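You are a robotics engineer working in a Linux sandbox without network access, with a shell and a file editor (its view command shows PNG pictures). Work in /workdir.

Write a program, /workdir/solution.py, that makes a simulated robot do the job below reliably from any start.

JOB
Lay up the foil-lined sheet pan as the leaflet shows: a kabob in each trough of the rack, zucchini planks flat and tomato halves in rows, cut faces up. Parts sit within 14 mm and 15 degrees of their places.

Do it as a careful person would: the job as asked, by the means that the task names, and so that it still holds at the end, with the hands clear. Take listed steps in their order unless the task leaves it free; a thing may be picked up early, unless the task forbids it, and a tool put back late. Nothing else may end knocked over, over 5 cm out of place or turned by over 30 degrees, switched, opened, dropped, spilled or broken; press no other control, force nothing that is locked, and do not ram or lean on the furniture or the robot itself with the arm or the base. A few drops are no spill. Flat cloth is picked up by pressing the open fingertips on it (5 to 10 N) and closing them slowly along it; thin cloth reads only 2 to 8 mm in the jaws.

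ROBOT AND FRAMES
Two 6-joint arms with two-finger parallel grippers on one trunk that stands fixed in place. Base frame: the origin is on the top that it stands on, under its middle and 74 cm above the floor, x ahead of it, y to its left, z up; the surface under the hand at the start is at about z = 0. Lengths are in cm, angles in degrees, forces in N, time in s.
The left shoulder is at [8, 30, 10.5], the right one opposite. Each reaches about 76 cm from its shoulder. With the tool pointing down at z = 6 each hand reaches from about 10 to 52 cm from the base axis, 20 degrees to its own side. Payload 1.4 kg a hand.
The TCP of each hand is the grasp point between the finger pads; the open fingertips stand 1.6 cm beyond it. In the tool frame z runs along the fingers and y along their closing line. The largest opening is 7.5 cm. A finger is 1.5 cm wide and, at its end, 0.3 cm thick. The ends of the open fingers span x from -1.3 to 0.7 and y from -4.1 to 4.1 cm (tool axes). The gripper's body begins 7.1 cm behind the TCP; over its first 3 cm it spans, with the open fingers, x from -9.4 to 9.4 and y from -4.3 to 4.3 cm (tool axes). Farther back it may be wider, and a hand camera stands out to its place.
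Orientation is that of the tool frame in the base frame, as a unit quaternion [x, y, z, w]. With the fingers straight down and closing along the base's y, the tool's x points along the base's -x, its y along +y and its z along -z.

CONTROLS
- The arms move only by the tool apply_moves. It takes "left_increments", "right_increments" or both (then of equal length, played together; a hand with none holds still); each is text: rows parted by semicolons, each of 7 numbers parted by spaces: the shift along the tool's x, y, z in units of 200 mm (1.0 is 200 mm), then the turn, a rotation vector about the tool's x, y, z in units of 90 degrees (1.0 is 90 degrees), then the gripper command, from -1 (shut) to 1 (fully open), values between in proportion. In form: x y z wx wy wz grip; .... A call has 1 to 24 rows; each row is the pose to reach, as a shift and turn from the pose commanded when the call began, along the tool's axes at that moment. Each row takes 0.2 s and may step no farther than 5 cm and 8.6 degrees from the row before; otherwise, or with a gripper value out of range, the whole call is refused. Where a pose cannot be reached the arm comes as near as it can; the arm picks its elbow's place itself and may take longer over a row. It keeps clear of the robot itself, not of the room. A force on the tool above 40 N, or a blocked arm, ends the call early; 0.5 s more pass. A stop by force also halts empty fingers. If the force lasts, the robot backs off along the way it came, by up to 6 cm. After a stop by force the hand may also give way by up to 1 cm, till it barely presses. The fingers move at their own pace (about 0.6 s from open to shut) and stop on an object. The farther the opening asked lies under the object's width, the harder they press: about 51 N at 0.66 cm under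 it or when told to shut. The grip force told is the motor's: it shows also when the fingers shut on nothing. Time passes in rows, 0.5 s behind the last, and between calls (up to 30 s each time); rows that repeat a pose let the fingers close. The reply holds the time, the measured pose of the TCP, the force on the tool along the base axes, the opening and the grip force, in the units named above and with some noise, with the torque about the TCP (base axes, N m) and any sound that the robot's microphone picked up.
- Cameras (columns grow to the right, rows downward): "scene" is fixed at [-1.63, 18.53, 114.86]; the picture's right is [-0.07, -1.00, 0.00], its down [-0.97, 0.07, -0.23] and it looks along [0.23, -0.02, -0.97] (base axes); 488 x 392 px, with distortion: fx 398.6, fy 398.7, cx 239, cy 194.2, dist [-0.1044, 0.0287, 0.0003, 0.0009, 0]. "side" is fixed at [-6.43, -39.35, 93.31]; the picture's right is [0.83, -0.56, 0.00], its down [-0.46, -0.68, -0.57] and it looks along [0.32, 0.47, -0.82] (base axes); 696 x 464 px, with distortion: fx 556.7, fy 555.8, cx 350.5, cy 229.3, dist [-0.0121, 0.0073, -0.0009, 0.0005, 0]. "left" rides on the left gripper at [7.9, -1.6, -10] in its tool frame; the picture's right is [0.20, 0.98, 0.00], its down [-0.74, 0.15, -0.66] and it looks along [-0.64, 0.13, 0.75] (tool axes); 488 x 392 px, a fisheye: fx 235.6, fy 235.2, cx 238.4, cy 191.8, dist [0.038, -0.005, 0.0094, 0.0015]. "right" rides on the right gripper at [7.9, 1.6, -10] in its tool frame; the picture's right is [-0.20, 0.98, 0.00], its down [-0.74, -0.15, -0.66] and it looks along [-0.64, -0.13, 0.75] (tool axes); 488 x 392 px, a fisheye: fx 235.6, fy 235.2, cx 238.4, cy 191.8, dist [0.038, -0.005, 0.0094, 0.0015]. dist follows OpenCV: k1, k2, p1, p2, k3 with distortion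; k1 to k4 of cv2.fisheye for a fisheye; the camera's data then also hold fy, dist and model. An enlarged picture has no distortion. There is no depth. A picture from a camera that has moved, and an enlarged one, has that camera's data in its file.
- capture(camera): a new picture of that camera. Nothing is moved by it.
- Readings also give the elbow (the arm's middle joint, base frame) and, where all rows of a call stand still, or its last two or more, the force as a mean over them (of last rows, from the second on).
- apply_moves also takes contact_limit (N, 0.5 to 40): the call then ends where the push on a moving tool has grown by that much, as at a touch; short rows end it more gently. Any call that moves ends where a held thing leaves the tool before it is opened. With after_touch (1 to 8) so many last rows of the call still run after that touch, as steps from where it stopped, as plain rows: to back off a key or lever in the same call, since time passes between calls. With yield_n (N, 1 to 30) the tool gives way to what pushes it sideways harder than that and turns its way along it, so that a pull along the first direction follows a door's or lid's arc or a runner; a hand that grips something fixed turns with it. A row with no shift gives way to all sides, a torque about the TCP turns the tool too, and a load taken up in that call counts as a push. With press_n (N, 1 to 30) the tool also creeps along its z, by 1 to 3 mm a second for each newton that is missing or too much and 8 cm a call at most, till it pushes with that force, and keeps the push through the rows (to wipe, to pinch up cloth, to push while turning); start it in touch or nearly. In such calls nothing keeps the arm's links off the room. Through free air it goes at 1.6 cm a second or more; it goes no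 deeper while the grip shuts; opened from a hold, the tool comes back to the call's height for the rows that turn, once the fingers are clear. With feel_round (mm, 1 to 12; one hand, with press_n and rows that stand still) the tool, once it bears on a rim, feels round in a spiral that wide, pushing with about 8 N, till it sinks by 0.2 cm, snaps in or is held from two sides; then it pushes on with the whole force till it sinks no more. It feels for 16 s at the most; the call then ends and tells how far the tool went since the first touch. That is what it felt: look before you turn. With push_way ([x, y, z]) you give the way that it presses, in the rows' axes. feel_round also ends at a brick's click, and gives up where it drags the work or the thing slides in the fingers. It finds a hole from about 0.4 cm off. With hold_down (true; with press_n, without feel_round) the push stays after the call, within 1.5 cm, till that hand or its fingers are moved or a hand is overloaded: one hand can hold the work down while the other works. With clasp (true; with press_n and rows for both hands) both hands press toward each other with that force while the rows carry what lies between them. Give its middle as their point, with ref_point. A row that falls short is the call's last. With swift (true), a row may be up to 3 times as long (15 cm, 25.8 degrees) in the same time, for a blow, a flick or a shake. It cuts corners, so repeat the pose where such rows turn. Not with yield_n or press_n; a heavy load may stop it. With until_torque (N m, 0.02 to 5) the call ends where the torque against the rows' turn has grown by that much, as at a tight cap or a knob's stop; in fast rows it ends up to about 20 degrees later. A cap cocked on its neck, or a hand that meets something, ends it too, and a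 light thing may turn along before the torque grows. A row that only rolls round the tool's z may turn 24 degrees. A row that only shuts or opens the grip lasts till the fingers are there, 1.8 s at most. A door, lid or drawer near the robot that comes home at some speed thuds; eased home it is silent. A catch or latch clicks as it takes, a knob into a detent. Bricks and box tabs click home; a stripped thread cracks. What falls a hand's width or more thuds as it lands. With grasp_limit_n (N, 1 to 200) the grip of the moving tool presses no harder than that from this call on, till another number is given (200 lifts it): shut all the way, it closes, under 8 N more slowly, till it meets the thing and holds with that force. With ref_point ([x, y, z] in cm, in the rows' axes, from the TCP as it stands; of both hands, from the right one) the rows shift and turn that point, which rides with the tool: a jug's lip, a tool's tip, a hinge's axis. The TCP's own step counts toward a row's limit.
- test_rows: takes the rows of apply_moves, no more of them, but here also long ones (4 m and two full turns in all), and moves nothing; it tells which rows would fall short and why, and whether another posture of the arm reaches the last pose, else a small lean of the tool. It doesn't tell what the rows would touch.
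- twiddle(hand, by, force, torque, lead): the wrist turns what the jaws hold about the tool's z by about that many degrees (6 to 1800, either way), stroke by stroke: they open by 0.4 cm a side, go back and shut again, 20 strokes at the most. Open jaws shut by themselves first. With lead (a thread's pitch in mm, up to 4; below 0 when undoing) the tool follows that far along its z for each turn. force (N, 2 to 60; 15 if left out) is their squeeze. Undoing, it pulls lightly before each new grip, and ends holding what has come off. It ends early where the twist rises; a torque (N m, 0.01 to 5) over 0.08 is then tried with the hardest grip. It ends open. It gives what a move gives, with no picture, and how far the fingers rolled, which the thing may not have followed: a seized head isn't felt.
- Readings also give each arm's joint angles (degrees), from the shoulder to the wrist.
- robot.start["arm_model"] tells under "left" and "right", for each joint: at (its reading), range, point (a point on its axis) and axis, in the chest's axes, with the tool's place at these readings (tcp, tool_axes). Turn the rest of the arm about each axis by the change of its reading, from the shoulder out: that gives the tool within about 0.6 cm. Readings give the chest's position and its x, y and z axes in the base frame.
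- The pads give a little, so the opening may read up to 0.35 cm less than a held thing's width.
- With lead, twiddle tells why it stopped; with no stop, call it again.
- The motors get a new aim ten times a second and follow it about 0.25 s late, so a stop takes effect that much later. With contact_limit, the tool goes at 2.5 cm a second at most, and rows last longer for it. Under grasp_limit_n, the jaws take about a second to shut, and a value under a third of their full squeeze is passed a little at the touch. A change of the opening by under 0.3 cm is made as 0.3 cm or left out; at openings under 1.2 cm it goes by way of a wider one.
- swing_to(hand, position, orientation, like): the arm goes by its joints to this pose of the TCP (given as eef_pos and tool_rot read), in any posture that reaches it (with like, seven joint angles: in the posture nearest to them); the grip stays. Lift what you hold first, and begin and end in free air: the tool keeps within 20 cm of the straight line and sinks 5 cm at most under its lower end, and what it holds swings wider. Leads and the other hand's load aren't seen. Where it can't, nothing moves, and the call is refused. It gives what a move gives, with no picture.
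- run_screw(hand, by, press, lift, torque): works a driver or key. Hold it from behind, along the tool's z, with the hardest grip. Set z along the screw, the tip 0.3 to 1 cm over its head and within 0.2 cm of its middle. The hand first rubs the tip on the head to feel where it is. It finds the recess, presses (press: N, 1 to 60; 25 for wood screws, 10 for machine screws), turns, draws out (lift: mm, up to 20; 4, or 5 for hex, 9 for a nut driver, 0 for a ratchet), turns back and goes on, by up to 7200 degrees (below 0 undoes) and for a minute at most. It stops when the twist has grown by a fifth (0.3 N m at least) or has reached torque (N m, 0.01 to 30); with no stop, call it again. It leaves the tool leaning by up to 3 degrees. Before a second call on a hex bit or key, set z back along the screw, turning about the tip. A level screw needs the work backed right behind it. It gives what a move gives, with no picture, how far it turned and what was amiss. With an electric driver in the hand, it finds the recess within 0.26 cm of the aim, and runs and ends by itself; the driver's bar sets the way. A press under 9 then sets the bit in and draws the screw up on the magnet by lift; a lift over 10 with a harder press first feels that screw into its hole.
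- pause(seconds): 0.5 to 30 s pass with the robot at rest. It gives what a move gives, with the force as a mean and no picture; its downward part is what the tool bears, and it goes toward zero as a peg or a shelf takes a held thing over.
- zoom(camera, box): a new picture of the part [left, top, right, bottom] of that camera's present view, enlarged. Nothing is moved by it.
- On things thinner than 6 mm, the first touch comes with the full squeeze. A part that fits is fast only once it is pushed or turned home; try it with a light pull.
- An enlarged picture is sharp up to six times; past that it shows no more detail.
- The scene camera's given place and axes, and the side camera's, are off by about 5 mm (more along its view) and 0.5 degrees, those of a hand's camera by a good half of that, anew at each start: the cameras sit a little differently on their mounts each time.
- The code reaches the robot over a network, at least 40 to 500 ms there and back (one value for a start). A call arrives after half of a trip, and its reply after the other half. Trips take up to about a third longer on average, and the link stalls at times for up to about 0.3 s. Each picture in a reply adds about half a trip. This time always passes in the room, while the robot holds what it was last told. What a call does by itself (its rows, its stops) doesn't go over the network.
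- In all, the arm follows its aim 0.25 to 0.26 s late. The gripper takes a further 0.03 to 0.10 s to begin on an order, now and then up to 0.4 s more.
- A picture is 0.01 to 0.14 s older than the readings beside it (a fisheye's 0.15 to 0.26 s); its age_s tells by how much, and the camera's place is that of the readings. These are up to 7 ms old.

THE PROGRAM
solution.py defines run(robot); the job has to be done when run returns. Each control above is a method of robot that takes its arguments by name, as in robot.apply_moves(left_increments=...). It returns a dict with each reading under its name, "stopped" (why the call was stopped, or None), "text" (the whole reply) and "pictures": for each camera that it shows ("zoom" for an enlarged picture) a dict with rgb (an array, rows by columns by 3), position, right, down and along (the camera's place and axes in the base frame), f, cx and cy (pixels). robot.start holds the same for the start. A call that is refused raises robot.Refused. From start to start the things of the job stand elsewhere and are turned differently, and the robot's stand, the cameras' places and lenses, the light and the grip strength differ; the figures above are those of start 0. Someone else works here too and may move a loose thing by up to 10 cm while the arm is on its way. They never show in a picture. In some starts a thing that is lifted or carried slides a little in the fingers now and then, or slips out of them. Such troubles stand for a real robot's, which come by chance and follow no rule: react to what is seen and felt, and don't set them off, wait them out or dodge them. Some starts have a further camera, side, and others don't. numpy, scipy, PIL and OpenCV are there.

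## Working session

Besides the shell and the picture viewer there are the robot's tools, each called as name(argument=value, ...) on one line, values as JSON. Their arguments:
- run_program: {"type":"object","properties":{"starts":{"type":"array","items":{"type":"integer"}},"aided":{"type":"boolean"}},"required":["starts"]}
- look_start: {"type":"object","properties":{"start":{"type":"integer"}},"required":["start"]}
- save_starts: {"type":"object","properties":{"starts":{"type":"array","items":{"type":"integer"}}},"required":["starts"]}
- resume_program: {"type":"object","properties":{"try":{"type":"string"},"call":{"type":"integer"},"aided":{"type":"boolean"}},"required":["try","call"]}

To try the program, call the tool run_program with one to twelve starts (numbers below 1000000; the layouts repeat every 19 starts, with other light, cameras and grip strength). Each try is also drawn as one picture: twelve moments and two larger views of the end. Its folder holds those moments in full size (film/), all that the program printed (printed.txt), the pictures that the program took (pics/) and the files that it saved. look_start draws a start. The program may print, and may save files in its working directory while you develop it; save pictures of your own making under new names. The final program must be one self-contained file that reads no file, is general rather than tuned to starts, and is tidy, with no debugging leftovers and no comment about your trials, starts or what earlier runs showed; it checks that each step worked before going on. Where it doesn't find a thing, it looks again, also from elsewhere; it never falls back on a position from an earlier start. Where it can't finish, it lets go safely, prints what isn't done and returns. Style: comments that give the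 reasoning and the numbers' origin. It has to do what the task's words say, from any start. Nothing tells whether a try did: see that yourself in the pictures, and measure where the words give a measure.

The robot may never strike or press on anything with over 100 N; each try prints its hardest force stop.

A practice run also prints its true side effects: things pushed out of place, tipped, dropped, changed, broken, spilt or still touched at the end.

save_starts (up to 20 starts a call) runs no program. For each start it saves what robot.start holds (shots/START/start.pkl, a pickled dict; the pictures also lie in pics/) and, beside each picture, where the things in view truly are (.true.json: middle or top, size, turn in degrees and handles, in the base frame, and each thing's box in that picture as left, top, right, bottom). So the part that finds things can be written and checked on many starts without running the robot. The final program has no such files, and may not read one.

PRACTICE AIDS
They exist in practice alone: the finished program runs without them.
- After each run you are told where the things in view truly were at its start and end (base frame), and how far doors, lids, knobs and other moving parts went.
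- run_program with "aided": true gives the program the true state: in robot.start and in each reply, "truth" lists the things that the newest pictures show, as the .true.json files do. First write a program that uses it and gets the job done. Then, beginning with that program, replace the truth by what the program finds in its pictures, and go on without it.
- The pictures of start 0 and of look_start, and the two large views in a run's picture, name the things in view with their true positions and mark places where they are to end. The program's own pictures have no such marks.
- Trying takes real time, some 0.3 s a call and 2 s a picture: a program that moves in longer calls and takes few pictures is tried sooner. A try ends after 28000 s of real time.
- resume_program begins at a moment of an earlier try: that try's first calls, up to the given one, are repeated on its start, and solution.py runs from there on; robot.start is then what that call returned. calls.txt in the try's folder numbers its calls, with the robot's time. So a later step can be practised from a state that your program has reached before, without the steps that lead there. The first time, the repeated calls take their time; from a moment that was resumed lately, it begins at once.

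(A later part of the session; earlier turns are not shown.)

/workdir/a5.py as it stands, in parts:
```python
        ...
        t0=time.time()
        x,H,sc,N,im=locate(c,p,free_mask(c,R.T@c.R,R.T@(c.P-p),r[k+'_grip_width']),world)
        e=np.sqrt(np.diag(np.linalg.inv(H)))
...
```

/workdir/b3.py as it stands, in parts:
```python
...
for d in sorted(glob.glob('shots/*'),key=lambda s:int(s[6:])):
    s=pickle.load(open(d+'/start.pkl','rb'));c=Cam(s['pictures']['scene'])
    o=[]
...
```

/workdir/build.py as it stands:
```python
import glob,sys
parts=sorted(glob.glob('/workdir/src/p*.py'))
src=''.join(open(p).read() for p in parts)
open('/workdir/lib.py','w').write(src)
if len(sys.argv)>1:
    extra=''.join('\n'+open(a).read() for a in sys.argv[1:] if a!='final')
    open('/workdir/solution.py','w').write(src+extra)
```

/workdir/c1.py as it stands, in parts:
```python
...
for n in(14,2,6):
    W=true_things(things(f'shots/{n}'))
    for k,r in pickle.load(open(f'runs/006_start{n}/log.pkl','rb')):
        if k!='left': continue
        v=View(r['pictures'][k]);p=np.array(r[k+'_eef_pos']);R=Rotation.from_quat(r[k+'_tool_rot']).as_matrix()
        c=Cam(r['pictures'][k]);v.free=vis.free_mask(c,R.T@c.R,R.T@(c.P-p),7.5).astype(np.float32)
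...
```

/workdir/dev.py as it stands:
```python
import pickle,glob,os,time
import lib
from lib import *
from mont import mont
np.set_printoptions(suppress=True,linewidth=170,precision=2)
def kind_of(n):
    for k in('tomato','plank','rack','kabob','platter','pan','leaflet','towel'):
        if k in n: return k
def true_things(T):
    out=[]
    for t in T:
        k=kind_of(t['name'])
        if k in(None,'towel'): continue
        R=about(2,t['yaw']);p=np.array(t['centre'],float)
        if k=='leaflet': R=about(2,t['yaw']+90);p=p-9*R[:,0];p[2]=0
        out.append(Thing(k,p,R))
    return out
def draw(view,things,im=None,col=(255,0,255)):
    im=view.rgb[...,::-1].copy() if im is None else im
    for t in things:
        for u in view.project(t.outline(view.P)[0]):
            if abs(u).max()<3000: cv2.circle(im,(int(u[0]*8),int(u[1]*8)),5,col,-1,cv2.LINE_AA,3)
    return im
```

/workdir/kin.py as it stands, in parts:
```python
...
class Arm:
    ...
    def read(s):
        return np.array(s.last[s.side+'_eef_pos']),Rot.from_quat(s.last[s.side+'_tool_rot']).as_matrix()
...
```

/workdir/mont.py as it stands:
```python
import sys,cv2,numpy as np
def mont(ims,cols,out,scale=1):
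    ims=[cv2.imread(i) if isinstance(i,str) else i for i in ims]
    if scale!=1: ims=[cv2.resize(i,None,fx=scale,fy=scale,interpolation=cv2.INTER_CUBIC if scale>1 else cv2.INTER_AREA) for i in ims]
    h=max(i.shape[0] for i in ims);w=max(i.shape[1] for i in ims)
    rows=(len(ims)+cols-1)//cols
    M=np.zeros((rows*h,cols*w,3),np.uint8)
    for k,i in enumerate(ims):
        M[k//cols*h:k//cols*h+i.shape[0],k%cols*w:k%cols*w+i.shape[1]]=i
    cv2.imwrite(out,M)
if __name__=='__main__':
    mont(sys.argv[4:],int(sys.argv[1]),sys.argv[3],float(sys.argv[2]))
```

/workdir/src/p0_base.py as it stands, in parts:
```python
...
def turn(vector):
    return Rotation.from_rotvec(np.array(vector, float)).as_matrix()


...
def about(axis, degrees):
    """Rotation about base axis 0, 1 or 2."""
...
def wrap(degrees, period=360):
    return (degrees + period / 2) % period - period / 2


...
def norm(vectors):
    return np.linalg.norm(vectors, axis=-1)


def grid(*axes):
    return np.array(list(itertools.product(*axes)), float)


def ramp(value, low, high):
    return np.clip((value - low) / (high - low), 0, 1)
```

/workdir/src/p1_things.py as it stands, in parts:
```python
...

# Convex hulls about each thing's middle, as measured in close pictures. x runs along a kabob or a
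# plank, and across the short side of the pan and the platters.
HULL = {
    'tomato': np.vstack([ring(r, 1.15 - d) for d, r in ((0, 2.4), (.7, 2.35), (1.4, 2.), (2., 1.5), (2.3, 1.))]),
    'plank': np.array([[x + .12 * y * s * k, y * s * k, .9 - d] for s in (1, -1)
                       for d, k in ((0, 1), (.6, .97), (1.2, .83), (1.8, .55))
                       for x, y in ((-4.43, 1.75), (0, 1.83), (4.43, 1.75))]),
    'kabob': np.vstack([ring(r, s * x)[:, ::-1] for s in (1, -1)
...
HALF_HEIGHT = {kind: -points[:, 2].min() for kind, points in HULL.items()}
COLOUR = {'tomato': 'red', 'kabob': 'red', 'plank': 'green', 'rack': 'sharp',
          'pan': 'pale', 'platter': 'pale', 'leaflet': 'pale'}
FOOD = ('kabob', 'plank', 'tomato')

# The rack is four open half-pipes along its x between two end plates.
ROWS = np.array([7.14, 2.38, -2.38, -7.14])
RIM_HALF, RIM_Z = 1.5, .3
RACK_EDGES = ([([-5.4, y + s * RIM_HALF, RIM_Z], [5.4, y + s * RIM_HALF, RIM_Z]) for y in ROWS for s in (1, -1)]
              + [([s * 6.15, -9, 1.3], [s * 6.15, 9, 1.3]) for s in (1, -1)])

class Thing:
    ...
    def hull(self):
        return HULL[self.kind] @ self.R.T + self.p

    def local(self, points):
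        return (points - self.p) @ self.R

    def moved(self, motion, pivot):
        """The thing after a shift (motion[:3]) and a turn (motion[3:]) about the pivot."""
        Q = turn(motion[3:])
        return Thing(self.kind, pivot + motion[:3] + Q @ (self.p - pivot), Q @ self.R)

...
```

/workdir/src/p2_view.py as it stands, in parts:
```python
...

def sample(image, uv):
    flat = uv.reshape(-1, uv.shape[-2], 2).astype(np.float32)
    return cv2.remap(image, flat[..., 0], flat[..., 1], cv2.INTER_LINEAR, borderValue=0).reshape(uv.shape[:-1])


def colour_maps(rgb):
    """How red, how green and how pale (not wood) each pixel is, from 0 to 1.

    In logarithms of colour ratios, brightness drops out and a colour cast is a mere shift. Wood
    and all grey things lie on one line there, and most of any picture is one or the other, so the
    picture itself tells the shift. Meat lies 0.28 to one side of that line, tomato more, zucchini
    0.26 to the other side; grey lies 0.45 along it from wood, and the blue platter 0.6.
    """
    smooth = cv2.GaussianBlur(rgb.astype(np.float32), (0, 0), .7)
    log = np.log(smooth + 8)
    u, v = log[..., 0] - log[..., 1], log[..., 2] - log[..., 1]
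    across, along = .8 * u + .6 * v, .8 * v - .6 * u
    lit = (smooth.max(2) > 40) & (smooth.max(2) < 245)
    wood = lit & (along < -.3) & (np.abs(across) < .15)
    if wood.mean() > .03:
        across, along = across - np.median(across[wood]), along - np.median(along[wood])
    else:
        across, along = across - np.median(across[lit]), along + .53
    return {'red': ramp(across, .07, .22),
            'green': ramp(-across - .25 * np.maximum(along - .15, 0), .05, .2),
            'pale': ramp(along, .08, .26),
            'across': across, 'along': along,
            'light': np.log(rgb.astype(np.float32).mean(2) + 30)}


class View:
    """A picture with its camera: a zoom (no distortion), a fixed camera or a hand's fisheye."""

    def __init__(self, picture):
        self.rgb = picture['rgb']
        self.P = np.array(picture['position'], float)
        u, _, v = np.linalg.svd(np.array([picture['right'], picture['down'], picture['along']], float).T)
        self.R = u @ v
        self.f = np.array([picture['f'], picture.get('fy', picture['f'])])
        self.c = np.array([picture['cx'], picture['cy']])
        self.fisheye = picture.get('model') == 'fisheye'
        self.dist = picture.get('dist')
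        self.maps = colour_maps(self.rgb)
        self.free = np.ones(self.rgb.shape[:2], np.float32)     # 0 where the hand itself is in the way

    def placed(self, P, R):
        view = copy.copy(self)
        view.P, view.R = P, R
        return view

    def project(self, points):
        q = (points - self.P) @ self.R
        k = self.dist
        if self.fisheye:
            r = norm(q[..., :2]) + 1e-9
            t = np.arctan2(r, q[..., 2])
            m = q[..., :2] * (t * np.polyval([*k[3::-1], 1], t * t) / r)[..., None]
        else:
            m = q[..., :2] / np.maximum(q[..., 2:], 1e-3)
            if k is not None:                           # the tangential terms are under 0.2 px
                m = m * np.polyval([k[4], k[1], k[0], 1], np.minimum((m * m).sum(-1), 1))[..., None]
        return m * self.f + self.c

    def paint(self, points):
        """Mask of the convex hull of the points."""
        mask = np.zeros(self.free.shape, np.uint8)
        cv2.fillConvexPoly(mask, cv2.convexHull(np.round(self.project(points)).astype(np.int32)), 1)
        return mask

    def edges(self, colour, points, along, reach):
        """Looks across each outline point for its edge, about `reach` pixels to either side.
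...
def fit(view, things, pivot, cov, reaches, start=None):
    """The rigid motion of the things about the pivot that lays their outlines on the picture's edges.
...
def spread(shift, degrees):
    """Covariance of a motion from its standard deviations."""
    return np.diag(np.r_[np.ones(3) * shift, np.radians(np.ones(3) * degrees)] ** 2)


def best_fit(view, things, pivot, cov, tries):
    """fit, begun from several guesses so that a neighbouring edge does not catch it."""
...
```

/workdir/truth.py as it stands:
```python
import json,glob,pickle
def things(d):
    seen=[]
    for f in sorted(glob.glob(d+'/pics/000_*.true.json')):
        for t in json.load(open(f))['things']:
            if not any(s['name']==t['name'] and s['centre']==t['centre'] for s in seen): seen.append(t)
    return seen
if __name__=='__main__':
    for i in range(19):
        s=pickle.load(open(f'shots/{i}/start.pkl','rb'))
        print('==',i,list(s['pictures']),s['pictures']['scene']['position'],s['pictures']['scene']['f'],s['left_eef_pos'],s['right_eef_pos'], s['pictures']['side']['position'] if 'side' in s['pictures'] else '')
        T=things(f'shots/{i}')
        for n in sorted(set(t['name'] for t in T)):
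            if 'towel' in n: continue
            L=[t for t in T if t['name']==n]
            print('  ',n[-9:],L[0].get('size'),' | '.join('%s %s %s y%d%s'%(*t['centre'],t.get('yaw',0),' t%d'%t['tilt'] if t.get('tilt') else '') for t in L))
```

```bash
cd /workdir && python3 - <<'EOF'
s=open('src/p1_things.py').read()
s=s.replace("ROWS = np.array([7.14, 2.38, -2.38, -7.14])","ROWS = np.array([7.08, 2.36, -2.36, -7.08])").replace("RIM_HALF, RIM_Z = 1.5, .3","RIM_HALF, RIM_Z = 1.45, .25").replace("s * 6.15","s * 6.05")
open('src/p1_things.py','w').write(s)
s=open('src/p2_view.py').read()
s=s.replace("""            t = np.arctan2(r, q[..., 2])
""","""            t = np.minimum(np.arctan2(r, q[..., 2]), 1.5)       # far outside the picture anyway
""")
open('src/p2_view.py','w').write(s)
EOF
cat > src/p3_survey.py <<'EOF'

# ---------------------------------------------------------------- finding things

class Chart:
    """A raster over the counter as far as the arms reach; rows run along x, columns along y."""
    LOW, HIGH = np.array([-16., -76.]), np.array([80., 88.])

    def __init__(self, cell, low=LOW, high=HIGH):
        self.cell, self.low = cell, np.array(low, float)
        self.shape = tuple(np.ceil((high - self.low) / cell).astype(int))

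    def place(self, index):
        return self.low + np.array(index) * self.cell

    def index(self, points):
        return np.clip(np.round((points[..., :2] - self.low) / self.cell).astype(int), 0, np.array(self.shape) - 1)

    def points(self, z):
        return np.dstack([self.place(np.indices(self.shape).transpose(1, 2, 0)), np.full(self.shape, z)])

    def paint(self, points):
        mask = np.zeros(self.shape, np.uint8)
        corners = np.round((points[:, 1::-1] - self.low[::-1]) / self.cell * 8).astype(np.int32)
        cv2.fillConvexPoly(mask, cv2.convexHull(corners), 1, shift=3)
        return mask > 0

    def disc(self, radius):
        n = int(radius / self.cell + .5)
        return cv2.getStructuringElement(cv2.MORPH_ELLIPSE, (2 * n + 1, 2 * n + 1))

    def mosaic(self, views, names, z):
        """The views' maps laid on the plane at height z, each cell from the view it is deepest in."""
        points, depth = self.points(z), np.zeros(self.shape)
        out = {name: np.zeros(self.shape, np.float32) for name in names}
        for view in views:
            uv = view.project(points)
            margin = view.margin(uv) * (sample(view.free, uv) > .99)
            take = margin > depth
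            depth[take] = margin[take]
            for name in names:
                out[name][take] = sample(view.maps[name], uv)[take]
        return out

    def match(self, image, pattern, radius, yaws):
        """Best score and yaw per cell for a pattern (x, y -> weights) that is turned through the yaws."""
        n = int(radius / self.cell)
        x, y = np.mgrid[-n:n + 1, -n:n + 1] * self.cell
        best, best_yaw = np.full(self.shape, -9, np.float32), np.zeros(self.shape)
        for yaw in yaws:
            c, s = np.cos(np.radians(yaw)), np.sin(np.radians(yaw))
            score = cv2.filter2D(image, -1, pattern(c * x + s * y, c * y - s * x).astype(np.float32),
                                 borderType=cv2.BORDER_CONSTANT)
            best_yaw[score > best] = yaw
            best = np.maximum(best, score)
        return best, best_yaw

    def peaks(self, score, yaws, least, apart, most):
        score = score.copy()
        for _ in range(most):
            i = np.unravel_index(score.argmax(), self.shape)
            if score[i] < least:
                return
            yield self.place(i), yaws[i]
            cv2.circle(score, (int(i[1]), int(i[0])), int(apart / self.cell), -9, -1)


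def box_pattern(a, b, radius, inner, outer, weight=1.):
    """A rounded box: the mean over a band inside its edge, less that over a band outside."""
    def pattern(x, y):
        x, y = np.abs(x) - a + radius, np.abs(y) - b + radius
        d = np.hypot(np.maximum(x, 0), np.maximum(y, 0)) + np.minimum(np.maximum(x, y), 0) - radius
        inside, outside = (d > inner[0]) & (d < inner[1]), (d > outer[0]) & (d < outer[1])
        return inside / inside.sum() - weight * outside / outside.sum()
    return pattern


def leaflet_pattern(x, y):
    """The foot of the card: pale above its front edge, wood before it and beside its corners."""
    inside = (x > .3) & (x < 2) & (np.abs(y) < 20.5)
    before = (x < -.3) & (x > -2) & (np.abs(y) < 20.5)
    beside = (x > -.3) & (x < 2) & (np.abs(y) > 21.8) & (np.abs(y) < 25)
    return inside / inside.sum() - .7 * before / before.sum() - .3 * beside / beside.sum()


def clearest(views, thing):
    """The view that holds the thing deepest inside its frame."""
    return max(views, key=lambda view: np.sort(view.margin(view.project(thing.hull())))[len(HULL[thing.kind]) // 8])


def settle(views, thing, shift=.6, degrees=5):
    """The thing, slid and turned on its support to suit the picture, and its outline's support."""
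    view = clearest(views, thing)
    cov = spread([shift, shift, .01], [.01, .01, degrees])
    thing = thing.moved(fit(view, [thing], thing.p, cov, (5, 4, 3, 2, 1.5))[0], thing.p)
    support, seen = view.support(thing)
    return thing, support * min(1, seen / .6)


def find_fixtures(views):
    """The pan, the platters and the leaflet: large pale shapes on the wood."""
    chart = Chart(.5)
    pale = chart.mosaic(views, ['pale'], 1.2)['pale']
    found = []
    for kind, pattern, radius, yaws, count in (
            ('pan', box_pattern(12.3, 17.2, 1.8, (-2, -.3), (.3, 1.8)), 24, range(-44, 45, 3), 1),
            ('platter', box_pattern(11.5, 14.5, 1.8, (-1.8, -.3), (.3, 1.8)), 21, range(0, 180, 3), 2),
            ('leaflet', leaflet_pattern, 26, range(-20, 21, 2), 1)):
        score, best_yaw = chart.match(pale, pattern, radius, yaws)
        for other in found:
            score[norm(chart.points(0)[..., :2] - other.p[:2]) < 13] = 0
            if kind == 'leaflet' and other.kind == 'pan':
                score[chart.points(0)[..., 0] < other.p[0]] = 0
        for xy, yaw in chart.peaks(score, best_yaw, .35, 18, count):
            found.append(settle(views, Thing(kind, [*xy, HALF_HEIGHT[kind]], about(2, yaw)), .8, 2)[0])
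    return found


def floor_at(things, points):
    """Height of what a thing would rest on: the counter, a platter, the pan or their rims."""
    z = np.zeros(points.shape[:-1])
    for thing in things:
        if thing.kind in TRAYS:
            a, b, floor, rim, slope = TRAYS[thing.kind]
            q = np.abs(thing.local(points))
            inside = np.minimum(a - q[..., 0], b - q[..., 1])
            z = np.maximum(z, (inside > 0) * (floor + (rim - floor) * (1 - ramp(inside, *slope))))
    return z


def rest(things, kind, xy, yaw):
    """A thing of that kind lying upright there."""
    thing = Thing(kind, [*xy, 0], about(2, yaw))
    spots = grid((-1, 0, 1), (-1, 0, 1), [0]) * FOOT[kind] @ thing.R.T + thing.p
    z = floor_at(things, spots)
    thing.p[2] = HALF_HEIGHT[kind] + np.median(z) + .25 * (z.max() - np.median(z))      # one end may be on a rim
    for rack in things:
        if rack.kind == 'rack' and kind != 'rack' and (np.abs(rack.local(thing.p))[:2] < (6.2, 9)).all():
            thing.p[2] = rack.p[2] + TROUGH_Z + HALF_HEIGHT[kind]
    return thing


def find_rack(views, fixtures, low, high):
    """The rack, by its eight straight rims and two end plates, between the corners low and high."""
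    chart = Chart(.125, low, np.array(high))
    light = chart.mosaic(views, ['light'], 2.2)['light']
    size = int(np.hypot(*chart.shape))
    found = []
    for yaw in np.arange(0, 180, 1.5):
        M = cv2.getRotationMatrix2D((chart.shape[1] / 2, chart.shape[0] / 2), -yaw, 1)
        M[:, 2] += (size - np.array(chart.shape[::-1])) / 2
        turned = cv2.warpAffine(light, M, (size, size), borderMode=cv2.BORDER_REPLICATE)

        def lines(image, length, offsets):
            """Mean strength of straight edges along the rows' axis at these offsets."""
            change = np.abs(cv2.blur(cv2.Sobel(image, -1, 1, 0, ksize=1), (1, int(length / chart.cell))))
            change = cv2.blur(change, (2, 1)) - cv2.blur(change, (11, 1))
            change = change / (np.abs(change) + .03)
            return np.mean([np.roll(change, -int(round(d / chart.cell)), 1) for d in offsets], 0)

        score = (.7 * lines(turned, 10, np.r_[ROWS - RIM_HALF, ROWS + RIM_HALF])
                 + .3 * lines(turned.T, 17, (-6.05, 6.05)).T)
        _, best, _, at = cv2.minMaxLoc(score)
        found.append((best, chart.place((cv2.invertAffineTransform(M) @ [*at, 1])[::-1]), yaw))
    found.sort(key=lambda item: -item[0])
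    fits = [settle(views, rest(fixtures, 'rack', xy, yaw), .15, 1) for _, xy, yaw in found[:8]]
    return max(fits, key=lambda item: item[1])


def find_food(views, fixtures):
    """Every kabob, plank and tomato in sight, and a raster of what else is red (the towel)."""
    chart = Chart(.25)
    maps = chart.mosaic(views, ['red', 'green'], 2.)
    for card in fixtures:
        if card.kind == 'leaflet':                      # its drawings have the food's colours
            for view in views:
                rays = card.hull() - view.P
                shadow = view.P + rays * ((2. - view.P[2]) / np.minimum(rays[:, 2], -1))[:, None]
                for image in maps.values():
                    image[chart.paint(shadow)] = 0
    candidates = []
    for kind, pattern, yaws in (
            ('tomato', box_pattern(2.4, 2.4, 2.4, (-9, -.4), (.5, 1.1), .7), [0]),
            ('kabob', box_pattern(5.2, 1.55, 1.55, (-9, -.3), (.4, 1.), .7), range(0, 180, 10)),
            ('plank', box_pattern(4.5, 1.85, .3, (-9, -.3), (.3, .9), .7), range(0, 180, 10))):
        image = maps[COLOUR[kind]]
        score, best_yaw = chart.match(image, pattern, 7, yaws)
        for xy, yaw in chart.peaks(score, best_yaw, .3, 3.2, 14):
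            thing, support = settle(views, rest(fixtures, kind, xy, yaw))
            fill = image[chart.paint(thing.p + (thing.hull() - thing.p) * .85)].mean()
            candidates.append((support * fill, rest(fixtures, kind, thing.p[:2], thing.yaw), support, fill))
    food, taken = [], np.zeros(chart.shape, bool)
    for quality, thing, support, fill in sorted(candidates, key=lambda item: -item[0]):
        area = chart.paint(thing.hull())
        thing.q = (support, fill)
        if taken[area].mean() < .35 and quality > .15:
            food.append(thing)
            taken |= area
    return food, maps

EOF
python3 - <<'EOF'
s=open('/workdir/src/p1_things.py').read()
s=s.replace("FOOD = ('kabob', 'plank', 'tomato')\n","""FOOD = ('kabob', 'plank', 'tomato')
# Half the extent of the part on which each thing rests.
FOOT = {'tomato': (1.2, 1.2, 0), 'plank': (4, 1, 0), 'kabob': (4, .3, 0), 'rack': (6.1, 9, 0)}
# Half sizes, heights of floor and rim, and from how far inside the edge to how far the wall slopes.
TRAYS = {'platter': (11.5, 14.5, .4, 1.2, (.7, 1.6)), 'pan': (12.3, 17.2, .25, 2.4, (1.2, 2.))}
""").replace("RIM_HALF, RIM_Z = 1.45, .25","RIM_HALF, RIM_Z, TROUGH_Z = 1.45, .25, -.55")
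open('/workdir/src/p1_things.py','w').write(s)
s=open('/workdir/src/p2_view.py').read()
s=s.replace("    def paint(self, points):\n        \"\"\"Mask of","""    def margin(self, uv):
        \"\"\"How many pixels inside the frame.\"\"\"
        return np.minimum(uv, np.array(self.free.shape[::-1]) - 1 - uv).min(-1)

    def paint(self, points):
        \"\"\"Mask of""")
open('/workdir/src/p2_view.py','w').write(s)
EOF
python3 build.py && cat > c3.py <<'EOF'
from dev import *
from truth import things
ims=[]
def report(F,W):
    for t in F:
        c=[w for w in W if w.kind==t.kind];w=min(c,key=lambda w:norm(w.p-t.p)) if c else None
        print('  ',t.kind,t.p,round(t.yaw),*((t.p-w.p,round(wrap(t.yaw-w.yaw,180),1)) if w and norm(w.p-t.p)<3 else ['FALSE']),np.array(getattr(t,'q',0)))
for n in(14,2,6):
    W=true_things(things(f'shots/{n}'))
    V=[View(r['pictures']['zoom']) for k,r in pickle.load(open(f'runs/006_start{n}/log.pkl','rb')) if k=='zoom']
    t0=time.time();F=find_fixtures(V);t1=time.time();rack,rack.q=find_rack(V,F,(0,10),(55,70));t2=time.time();F.append(rack);food,maps=find_food(V,F)
    print(n,t1-t0,t2-t1,time.time()-t2);report(F+food,W)
EOF
python3 c3.py
```

```text
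14 0.37769556045532227 1.7648601531982422 0.7615306377410889
   pan [36.71  7.73  1.2 ] 6 [-0.89 -0.37  0.  ] 0.4 0
   platter [36.97 39.01  0.6 ] 91 [-1.43 -0.29  0.  ] -0.1 0
   platter [ 38.29 -23.02   0.6 ] 90 [-1.11  0.48 -0.  ] 0.3 0
   leaflet [ 77.26 -54.51   0.  ] 1 FALSE 0
   rack [30.46 39.15  1.7 ] 1 [-1.14 -0.05 -0.  ] -0.1 0.9211066472549795
   tomato [ 30.1  -29.33   1.55] 0 [-0.8   0.17 -0.05] -90.0 [0.88 0.99]
   tomato [ 61.78 -20.31   1.15] 0 [-1.12  0.49 -0.05] -15.1 [0.81 1.  ]
   tomato [ 58.89 -35.44   1.15] 0 [-1.01  0.56 -0.05] -33.8 [0.79 1.  ]
   kabob [44.61 36.71  1.95] 3 [-1.39  0.01  0.05] -0.2 [0.84 0.89]
   plank [12.51  1.74  0.9 ] 80 [-0.99  0.04  0.  ] 1.5 [0.76 0.98]
   kabob [43.88 42.05  1.95] -1 [-1.42 -0.05  0.05] 0.0 [0.84 0.89]
   kabob [39.86 62.64  1.55] 122 [-1.54 -0.16  0.05] 0.3 [0.83 0.89]
   plank [ 48.34 -18.07   1.3 ] 86 [-0.96  0.33  0.  ] 0.7 [0.88 0.84]
   kabob [61.42 39.84  1.55] 61 [-1.68  0.14  0.05] 0.9 [0.76 0.89]
   plank [ 35.21 -18.17   1.3 ] 88 [-0.89  0.23  0.  ] 0.8 [0.87 0.78]
   plank [ 41.73 -18.88   1.3 ] 92 [-0.97  0.32  0.  ] 0.2 [0.89 0.71]
   plank [59.32 -6.94  0.9 ] 164 FALSE [0.43 0.78]
   tomato [ 36.37 -51.65   1.15] 0 FALSE [0.24 0.72]
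2 0.37718701362609863 1.3396899700164795 0.7373015880584717
   pan [34.94  8.17  1.2 ] -6 [-0.36 -0.53  0.  ] -0.3 0
   platter [ 37.21 -22.74   0.6 ] 89 [-1.09 -0.84  0.  ] -0.0 0
   platter [39.57 39.28  0.6 ] 90 [ 0.17 -0.22  0.  ] -0.4 0
   leaflet [54.4   3.88  0.  ] -1 FALSE 0
   rack [25.31 42.12  1.9 ] 157 [0.91 2.52 0.1 ] -1.3 0.5315051886242693
   tomato [ 28.95 -28.23   1.55] 0 [-0.75 -0.33 -0.05] -89.0 [0.87 0.98]
   plank [ 30.76 -14.44   1.3 ] 1 [-0.74 -0.44  0.  ] -1.2 [0.83 0.99]
   plank [ 40.94 -18.25   1.3 ] 91 [-0.76 -0.55  0.  ] 0.1 [0.81 0.99]
   tomato [ 50.99 -39.59   1.15] 0 [-0.91 -0.49 -0.05] 70.1 [0.8  0.99]
   kabob [68.54 39.86  1.55] 91 [-0.26 -0.74  0.05] -0.2 [0.82 0.92]
   kabob [47.1  42.14  1.95] 123 [-0.2  -0.56  0.05] -1.0 [0.83 0.9 ]
   tomato [ 65.47 -27.44   1.15] 0 [-0.83 -0.64 -0.05] 56.1 [0.74 0.99]
   kabob [40.52 58.45  1.55] 118 [-0.08 -0.55  0.05] -0.5 [0.8 0.9]
   kabob [59.69 33.63  1.55] 158 [-0.31 -0.67  0.05] -0.5 [0.76 0.9 ]
   plank [ 18.84 -16.15   0.9 ] 38 [-0.56 -0.25  0.  ] 0.2 [0.67 0.99]
   plank [ 47.63 -17.45   1.3 ] 83 [-0.67 -0.45  0.  ] -0.9 [0.34 1.  ]
   tomato [ 35.83 -51.9    1.15] 0 FALSE [0.25 0.66]
   kabob [ 42.29 -60.26   1.55] -1 FALSE [0.24 0.63]
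6 0.368408203125 1.3751049041748047 0.766498327255249
   pan [38.75 -1.81  1.2 ] 4 [0.65 0.19 0.  ] 0.6 0
   platter [ 40.24 -33.35   0.6 ] 90 [0.84 0.15 0.  ] 0.0 0
   platter [40.13 29.58  0.6 ] 90 [0.73 0.08 0.  ] -0.0 0
   leaflet [56.5  0.5  0. ] -2 FALSE 0
   rack [33.08 32.91  1.75] 1 FALSE 0.7368789765601282
   tomato [ 46.1  -36.81   1.55] 0 [ 0.5   0.49 -0.05] -89.3 [0.88 1.  ]
   plank [ 49.78 -27.92   1.3 ] 86 [0.48 0.48 0.  ] 0.9 [0.85 1.  ]
   tomato [ 59.79 -37.77   1.15] 0 [ 0.49  0.63 -0.05] 13.0 [0.8 1. ]
   kabob [45.49 23.45  2.  ] 98 [0.39 0.35 0.  ] 0.1 [0.87 0.9 ]
   plank [ 36.55 -27.85   1.3 ] 87 [0.45 0.55 0.  ] -0.1 [0.78 1.  ]
   kabob [62.02 33.91  1.55] 79 [0.42 0.41 0.05] 0.4 [0.81 0.91]
   kabob [36.96 46.45  1.55] 13 [0.36 0.35 0.05] -0.1 [0.82 0.9 ]
   kabob [20.13 11.91  1.55] 113 [0.43 0.31 0.05] -1.5 [0.81 0.88]
   plank [ 29.97 -28.69   1.3 ] 93 [0.47 0.51 0.  ] -1.1 [0.71 1.  ]
   plank [ 16.14 -20.5    0.9 ] 153 [0.64 0.4  0.  ] -0.9 [0.68 1.  ]
   tomato [ 31.4  -39.14   1.55] 0 [ 0.5   0.36 -0.05] 90.0 [0.67 1.  ]
   tomato [ 37.63 -61.68   1.15] 0 FALSE [0.36 0.68]
   kabob [ 43.21 -69.53   1.55] 1 FALSE [0.27 0.61]
```

```bash
cd /workdir && cat > c4.py <<'EOF'
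from dev import *
from truth import things
ims=[]
def ortho(V,ch,z):
    for v in V:
        for i,c in enumerate('bgr'): v.maps[c]=v.rgb[...,2-i].astype(np.float32)
    m=ch.mosaic(V,'bgr',z);return np.dstack([m[c] for c in 'bgr']).astype(np.uint8)[::-1,::-1].copy()
if __name__=='__main__':
  for n in(14,2,6):
    W=true_things(things(f'shots/{n}'));r=[w for w in W if w.kind=='rack'][0]
    V=[View(r['pictures']['zoom']) for k,r in pickle.load(open(f'runs/006_start{n}/log.pkl','rb')) if k=='zoom']
    ims.append(ortho(V,Chart(.055,r.p[:2]-(11,14),r.p[:2]+(11,14)),2))
  for n in(14,2,6):
    V=[View(r['pictures']['zoom']) for k,r in pickle.load(open(f'runs/006_start{n}/log.pkl','rb')) if k=='zoom']
    m=Chart(.25,(-10,-60),np.array([80,67])).mosaic(V,['red','green','pale'],1.5)
    ims.append((np.dstack([m['pale']*.6,m['green'],m['red']])*255).astype(np.uint8)[::-1,::-1])
  mont(ims,3,'v/a.png')
EOF
python3 c4.py
```

```text
(no output)
```

View /workdir/v/a.png

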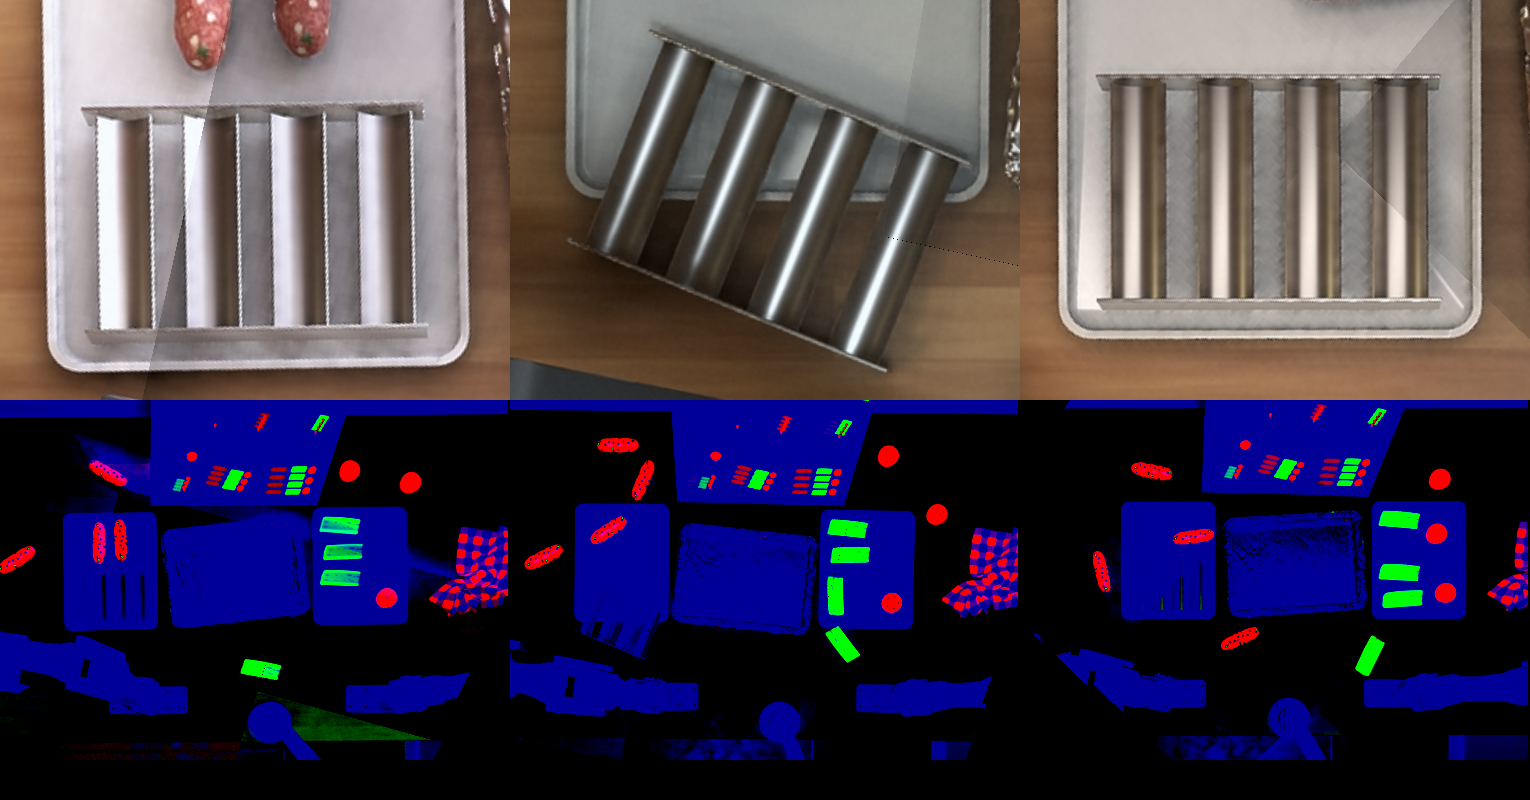

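```bash
cd /workdir && python3 - <<'EOF'
s=open('src/p2_view.py').read()
a=s.index("def colour_maps");b=s.index("class View")
s=s[:a]+'''def colour_maps(rgb, counter):
    """How red, how green and how pale (not wood) each pixel is, from 0 to 1.

    In logarithms of colour ratios, brightness drops out and a colour cast is a mere shift. Wood
    and all grey things lie on one line there, so the pixels that show the counter tell the shift.
    Meat lies 0.28 to one side of that line, tomato more, zucchini 0.26 to the other side; grey
    lies 0.45 along it from wood, and the blue platter 0.6.
    """
    smooth = cv2.GaussianBlur(rgb.astype(np.float32), (0, 0), .7)
    log = np.log(smooth + 8)
    u, v = log[..., 0] - log[..., 1], log[..., 2] - log[..., 1]
    across, along = .8 * u + .6 * v, .8 * v - .6 * u
    lit = (smooth.max(2) > 40) & (smooth.max(2) < 245) & (np.abs(across) < .18)
    wood = lit & counter & (along < -.33)
    if wood.mean() > .03:
        across, along = across - np.median(across[wood]), along - np.median(along[wood])
    elif lit.any():
        across, along = across - np.median(across[lit]), along + .53    # wood's usual place
    return {'red': ramp(across, .07, .22),
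            'green': ramp(-across - .25 * np.maximum(along - .15, 0), .05, .2),
            'pale': ramp(along, .08, .26),
            'across': across, 'along': along,
            'light': np.log(rgb.astype(np.float32).mean(2) + 30)}


'''+s[b:]
s=s.replace("""        self.maps = colour_maps(self.rgb)
        self.free = np.ones(self.rgb.shape[:2], np.float32)     # 0 where the hand itself is in the way
""","""        self.free = np.ones(self.rgb.shape[:2], np.float32)     # 0 where the hand itself is in the way
        self.maps = colour_maps(self.rgb, self.paint(COUNTER) > 0)
""")
s=s.replace("def sample(image, uv):","COUNTER = grid(range(-4, 67, 5), range(-60, 71, 5), [0])       # surely on the counter's top\n\n\ndef sample(image, uv):")
s=s.replace("cv2.convexHull(np.round(self.project(points)).astype(np.int32)), 1)","cv2.convexHull(np.round(self.project(points)).clip(-9e3, 9e3).astype(np.int32)), 1)")
open('src/p2_view.py','w').write(s)
s=open('src/p3_survey.py').read()
a=s.index("def find_rack");b=s.index("def find_food")
s=s[:a]+'''def find_rack(views, fixtures, low, high, cell, yaws):
    """The rack between the corners low and high, and how well it matches.

    Bright streaks in the troughs are straight edges just like the rims, and stronger. So the gaps
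    between the troughs must also be free of edges, and the end plates must end where they should.
    """
    chart = Chart(cell, low, np.array(high))
    light = chart.mosaic(views, ['light'], 2.2)['light']
    size = int(np.hypot(*chart.shape))

    def cells(length):
        return max(1, int(round(length / cell)))

    def straight(image, length):
        """Strength (0 to 1) of edges that keep on down the rows, and of the sharp ones among them."""
        change = np.abs(cv2.blur(cv2.Sobel(image, -1, 1, 0, ksize=1), (1, cells(length)))) / cell
        sharp = np.maximum(change - cv2.blur(change, (cells(.7) | 1, 1)), 0)
        sharp = cv2.dilate(sharp, np.ones((1, cells(.25) | 1), np.uint8))
        return change / (change + .4), sharp / (sharp + .2)

    def mean_at(image, rows, columns):
        return np.mean([np.roll(image, (-round(r / cell), -round(c / cell)), (0, 1)) for r in rows for c in columns], 0)

    found = []
    for yaw in yaws:
        M = cv2.getRotationMatrix2D((chart.shape[1] / 2, chart.shape[0] / 2), -yaw, 1)
        M[:, 2] += (size - np.array(chart.shape[::-1])) / 2
        turned = cv2.warpAffine(light, M, (size, size), borderMode=cv2.BORDER_REPLICATE)
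        busy, rims = straight(turned, 10)
        plates = cv2.dilate(straight(turned.T, 2.2)[0], np.ones((1, cells(.4) | 1), np.uint8)).T
        score = (mean_at(rims, [0], np.r_[ROWS - RIM_HALF, ROWS + RIM_HALF])
                 + mean_at(cv2.blur(busy, (cells(2.8) | 1, 1)), [0], ROWS)
                 - mean_at(cv2.blur(busy, (cells(1.1) | 1, 1)), [0], (-9.4, -4.72, 0, 4.72, 9.4))
                 + mean_at(plates, (-6.05, 6.05), (-8.2, -4.7, 0, 4.7, 8.2))
                 - .5 * mean_at(plates, (-6.05, 6.05), (-10.9, 10.9)))
        _, best, _, at = cv2.minMaxLoc(score)
        found.append((best, chart.place((cv2.invertAffineTransform(M) @ [*at, 1])[::-1]), yaw))
    best, xy, yaw = max(found, key=lambda item: item[0])
    return settle(views, rest(fixtures, 'rack', xy, yaw), .15, 1)[0], best


'''+s[b:]
s=s.replace("""                score[chart.points(0)[..., 0] < other.p[0]] = 0
""","""                # It stands behind the pan; the foot of the wall behind it looks much the same.
                score[np.abs(chart.points(0)[..., 0] - other.p[0] - 20) > 14] = 0
""")
open('src/p3_survey.py','w').write(s)
s=open('c3.py').read()
s=s.replace("find_rack(V,F,(0,10),(55,70))","find_rack(V,F,(0,10),(55,70),.16,range(0,180,2))").replace("report(F+food,W)","report(F[3:]+food[10:],W)")
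open('c3.py','w').write(s)
EOF
python3 build.py && python3 c3.py
```

```text
14 0.3604576587677002 0.9690964221954346 0.7228515148162842
   leaflet [54.1   8.12  0.  ] 0 FALSE 0
   rack [30.49 39.15  1.7 ] 0 [-1.11 -0.05 -0.  ] -0.6 1.893418788909912
   plank [ 41.73 -18.88   1.3 ] 92 [-0.97  0.32  0.  ] 0.2 [0.89 0.71]
   tomato [ 36.36 -51.65   1.15] 0 FALSE [0.24 0.73]
2 0.3528444766998291 1.0085678100585938 0.7218923568725586
   leaflet [54.42  3.88  0.  ] -1 FALSE 0
   rack [24.19 39.35  1.58] 158 [-0.21 -0.25 -0.22] -0.2 1.7421306371688843
   plank [ 47.64 -17.44   1.3 ] 83 [-0.66 -0.44  0.  ] -0.9 [0.34 1.  ]
   tomato [ 35.83 -51.9    1.15] 0 FALSE [0.25 0.66]
   kabob [ 42.3  -60.26   1.55] -1 FALSE [0.24 0.64]
6 0.34864091873168945 0.9768805503845215 0.7112612724304199
   leaflet [56.5  0.5  0. ] -2 FALSE 0
   rack [33.08 29.85  1.75] 0 [0.48 0.35 0.05] 0.2 1.6493933200836182
   tomato [ 31.4  -39.14   1.55] 0 [ 0.5   0.36 -0.05] 90.0 [0.68 1.  ]
   tomato [ 37.63 -61.67   1.15] 0 FALSE [0.37 0.68]
   kabob [ 43.2  -69.53   1.55] 1 FALSE [0.27 0.61]
```

```bash
cd /workdir && cat > c5.py <<'EOF'
from dev import *
class Fing(Thing):
    def __init__(s,p,R,lines,w): s.kind='rack';s.p=p;s.R=R;s.lines=lines;s.w=w
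    def moved(s,m,pv):
        Q=turn(m[3:]);return Fing(pv+m[:3]+Q@(s.p-pv),Q@s.R,s.lines,s.w)
    def outline(s,eye):
        P=[];A=[]
        for sg in(1,-1):
            for L in s.lines:
                L=(L+[0,s.w/2,0])*[1,sg,1]
                for a,b in zip(L,L[1:]):
                    for t in(.17,.5,.83): P.append(a+(b-a)*t);A.append((b-a)/norm(b-a)*sg)
        return np.array(P)@s.R.T+s.p,np.array(A)@s.R.T
inner=np.array([[-.15,0,1.4],[-.85,0,.2],[-1.6,0,-1.1],[-2.7,0,-2.5],[-3.8,0,-3.9]])
outer=np.array([[.7,.33,1.4],[.7,.55,.2],[.7,.9,-1.1],[.7,1.35,-2.5],[.75,1.85,-3.9]])
V=[]
for d in sorted(glob.glob('shots/*')):
    s=pickle.load(open(d+'/start.pkl','rb'))
    for k in('left','right'):
        v=View(s['pictures'][k]);p=np.array(s[k+'_eef_pos']);R=Rotation.from_quat(s[k+'_tool_rot']).as_matrix()
        V.append((v.placed((v.P-p)@R,R.T@v.R),s[k+'_grip_width'],k))
for it in range(5):
    X=[];O=[];B=[];F=[];SL=[]
    for v,w,k in V:
        f=Fing(np.zeros(3),np.eye(3),[inner,outer],7.5)
        x,H,sc=best_fit(v,[f],f.p,spread(.35,.3),5);X.append(np.r_[x[:3],sc]);f=f.moved(x,f.p);F.append(f)
        P,A=f.outline(0);n,o,b,seen=v.edges('sharp',P,A,2);O.append(o);B.append(b);SL.append([((v.project(P+.01*np.array(d))-v.project(P))*n).sum(1)/.01 for d in([1,0,0],[0,1,0])])
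    X=np.array(X);O=np.array(O);SL=np.array(SL)
    o=np.where(np.array(B)>.5,O,np.nan)
    oi=np.nanmedian((o/SL[:,0]).reshape(-1,2,2,12)[:,:,0],(0,1));oo=np.nanmedian(((o/SL[:,1]).reshape(-1,2,2,12)*np.array([1,-1])[:,None,None])[:,:,1],(0,1))
    t=(np.arange(12)+.5)/3;M=np.maximum(0,1-abs(t[:,None]-np.arange(5)))
    m=np.median(X[:,:3],0)
    inner[:,0]+=np.clip(np.linalg.lstsq(M,oi,rcond=None)[0],-.3,.3);outer[:,1]+=np.linalg.lstsq(M,oo,rcond=None)[0]
    print(m,X[:,:3].std(0),X[:,3].mean(),inner[:,0],outer[:,1])
print(np.linalg.eigh(np.cov(X[:,:3].T)));print(np.sort(X[:,3]))
ims=[]
for (v,w,k),f in list(zip(V,F))[:20]:
    im=cv2.resize(v.rgb[...,::-1][120:290,100:380],None,fx=1.5,fy=1.5,interpolation=cv2.INTER_CUBIC)
    for u in v.project(f.outline(0)[0]): cv2.circle(im,tuple((((u-(100,120))+.5)*1.5*8-4).astype(int)),6,(255,0,255),-1,cv2.LINE_AA,3)
    ims.append(im)
mont(ims[:12],4,'v/a.png')
EOF
python3 c5.py
```

```text
[-0.22 -0.04  0.27] [0.25 0.19 0.12] 21.41435729402482 [-0.   -1.08 -1.9  -2.82 -3.51] [0.36 0.56 0.81 1.38 1.91]
[-0.21 -0.04  0.23] [0.26 0.2  0.15] 23.983158083910794 [-0.   -1.21 -2.13 -2.89 -3.48] [0.36 0.56 0.81 1.38 1.91]
[-0.2  -0.04  0.19] [0.26 0.2  0.17] 25.12888768842099 [-0.1  -1.26 -2.22 -2.91 -3.6 ] [0.36 0.56 0.81 1.38 1.91]
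[-0.18 -0.04  0.16] [0.26 0.2  0.18] 25.595970959022576 [-0.17 -1.3  -2.24 -2.95 -3.6 ] [0.36 0.56 0.81 1.38 1.91]
[-0.17 -0.04  0.14] [0.26 0.2  0.18] 25.79785101659582 [-0.2  -1.32 -2.26 -2.98 -3.63] [0.36 0.56 0.81 1.38 1.91]
EighResult(eigenvalues=array([0.03, 0.04, 0.07]), eigenvectors=array([[-0.26, -0.04, -0.96],
       [ 0.47,  0.87, -0.16],
       [-0.84,  0.5 ,  0.21]]))
[17.9  20.94 21.36 22.32 22.71 22.86 22.89 22.93 23.34 23.47 23.61 23.88 24.43 24.84 25.09 25.14 25.34 25.36 25.39 25.43 25.44 25.64 25.66 25.69 25.92 25.98 26.09 26.34
 26.52 26.6  26.61 26.68 26.68 26.69 26.86 26.88 26.88 26.91 26.92 26.97 27.02 27.03 27.06 27.11 27.16 27.24 27.24 27.43 27.73 27.86 27.97 28.09 28.15 28.18 28.3  28.39
 28.46 28.68]
```

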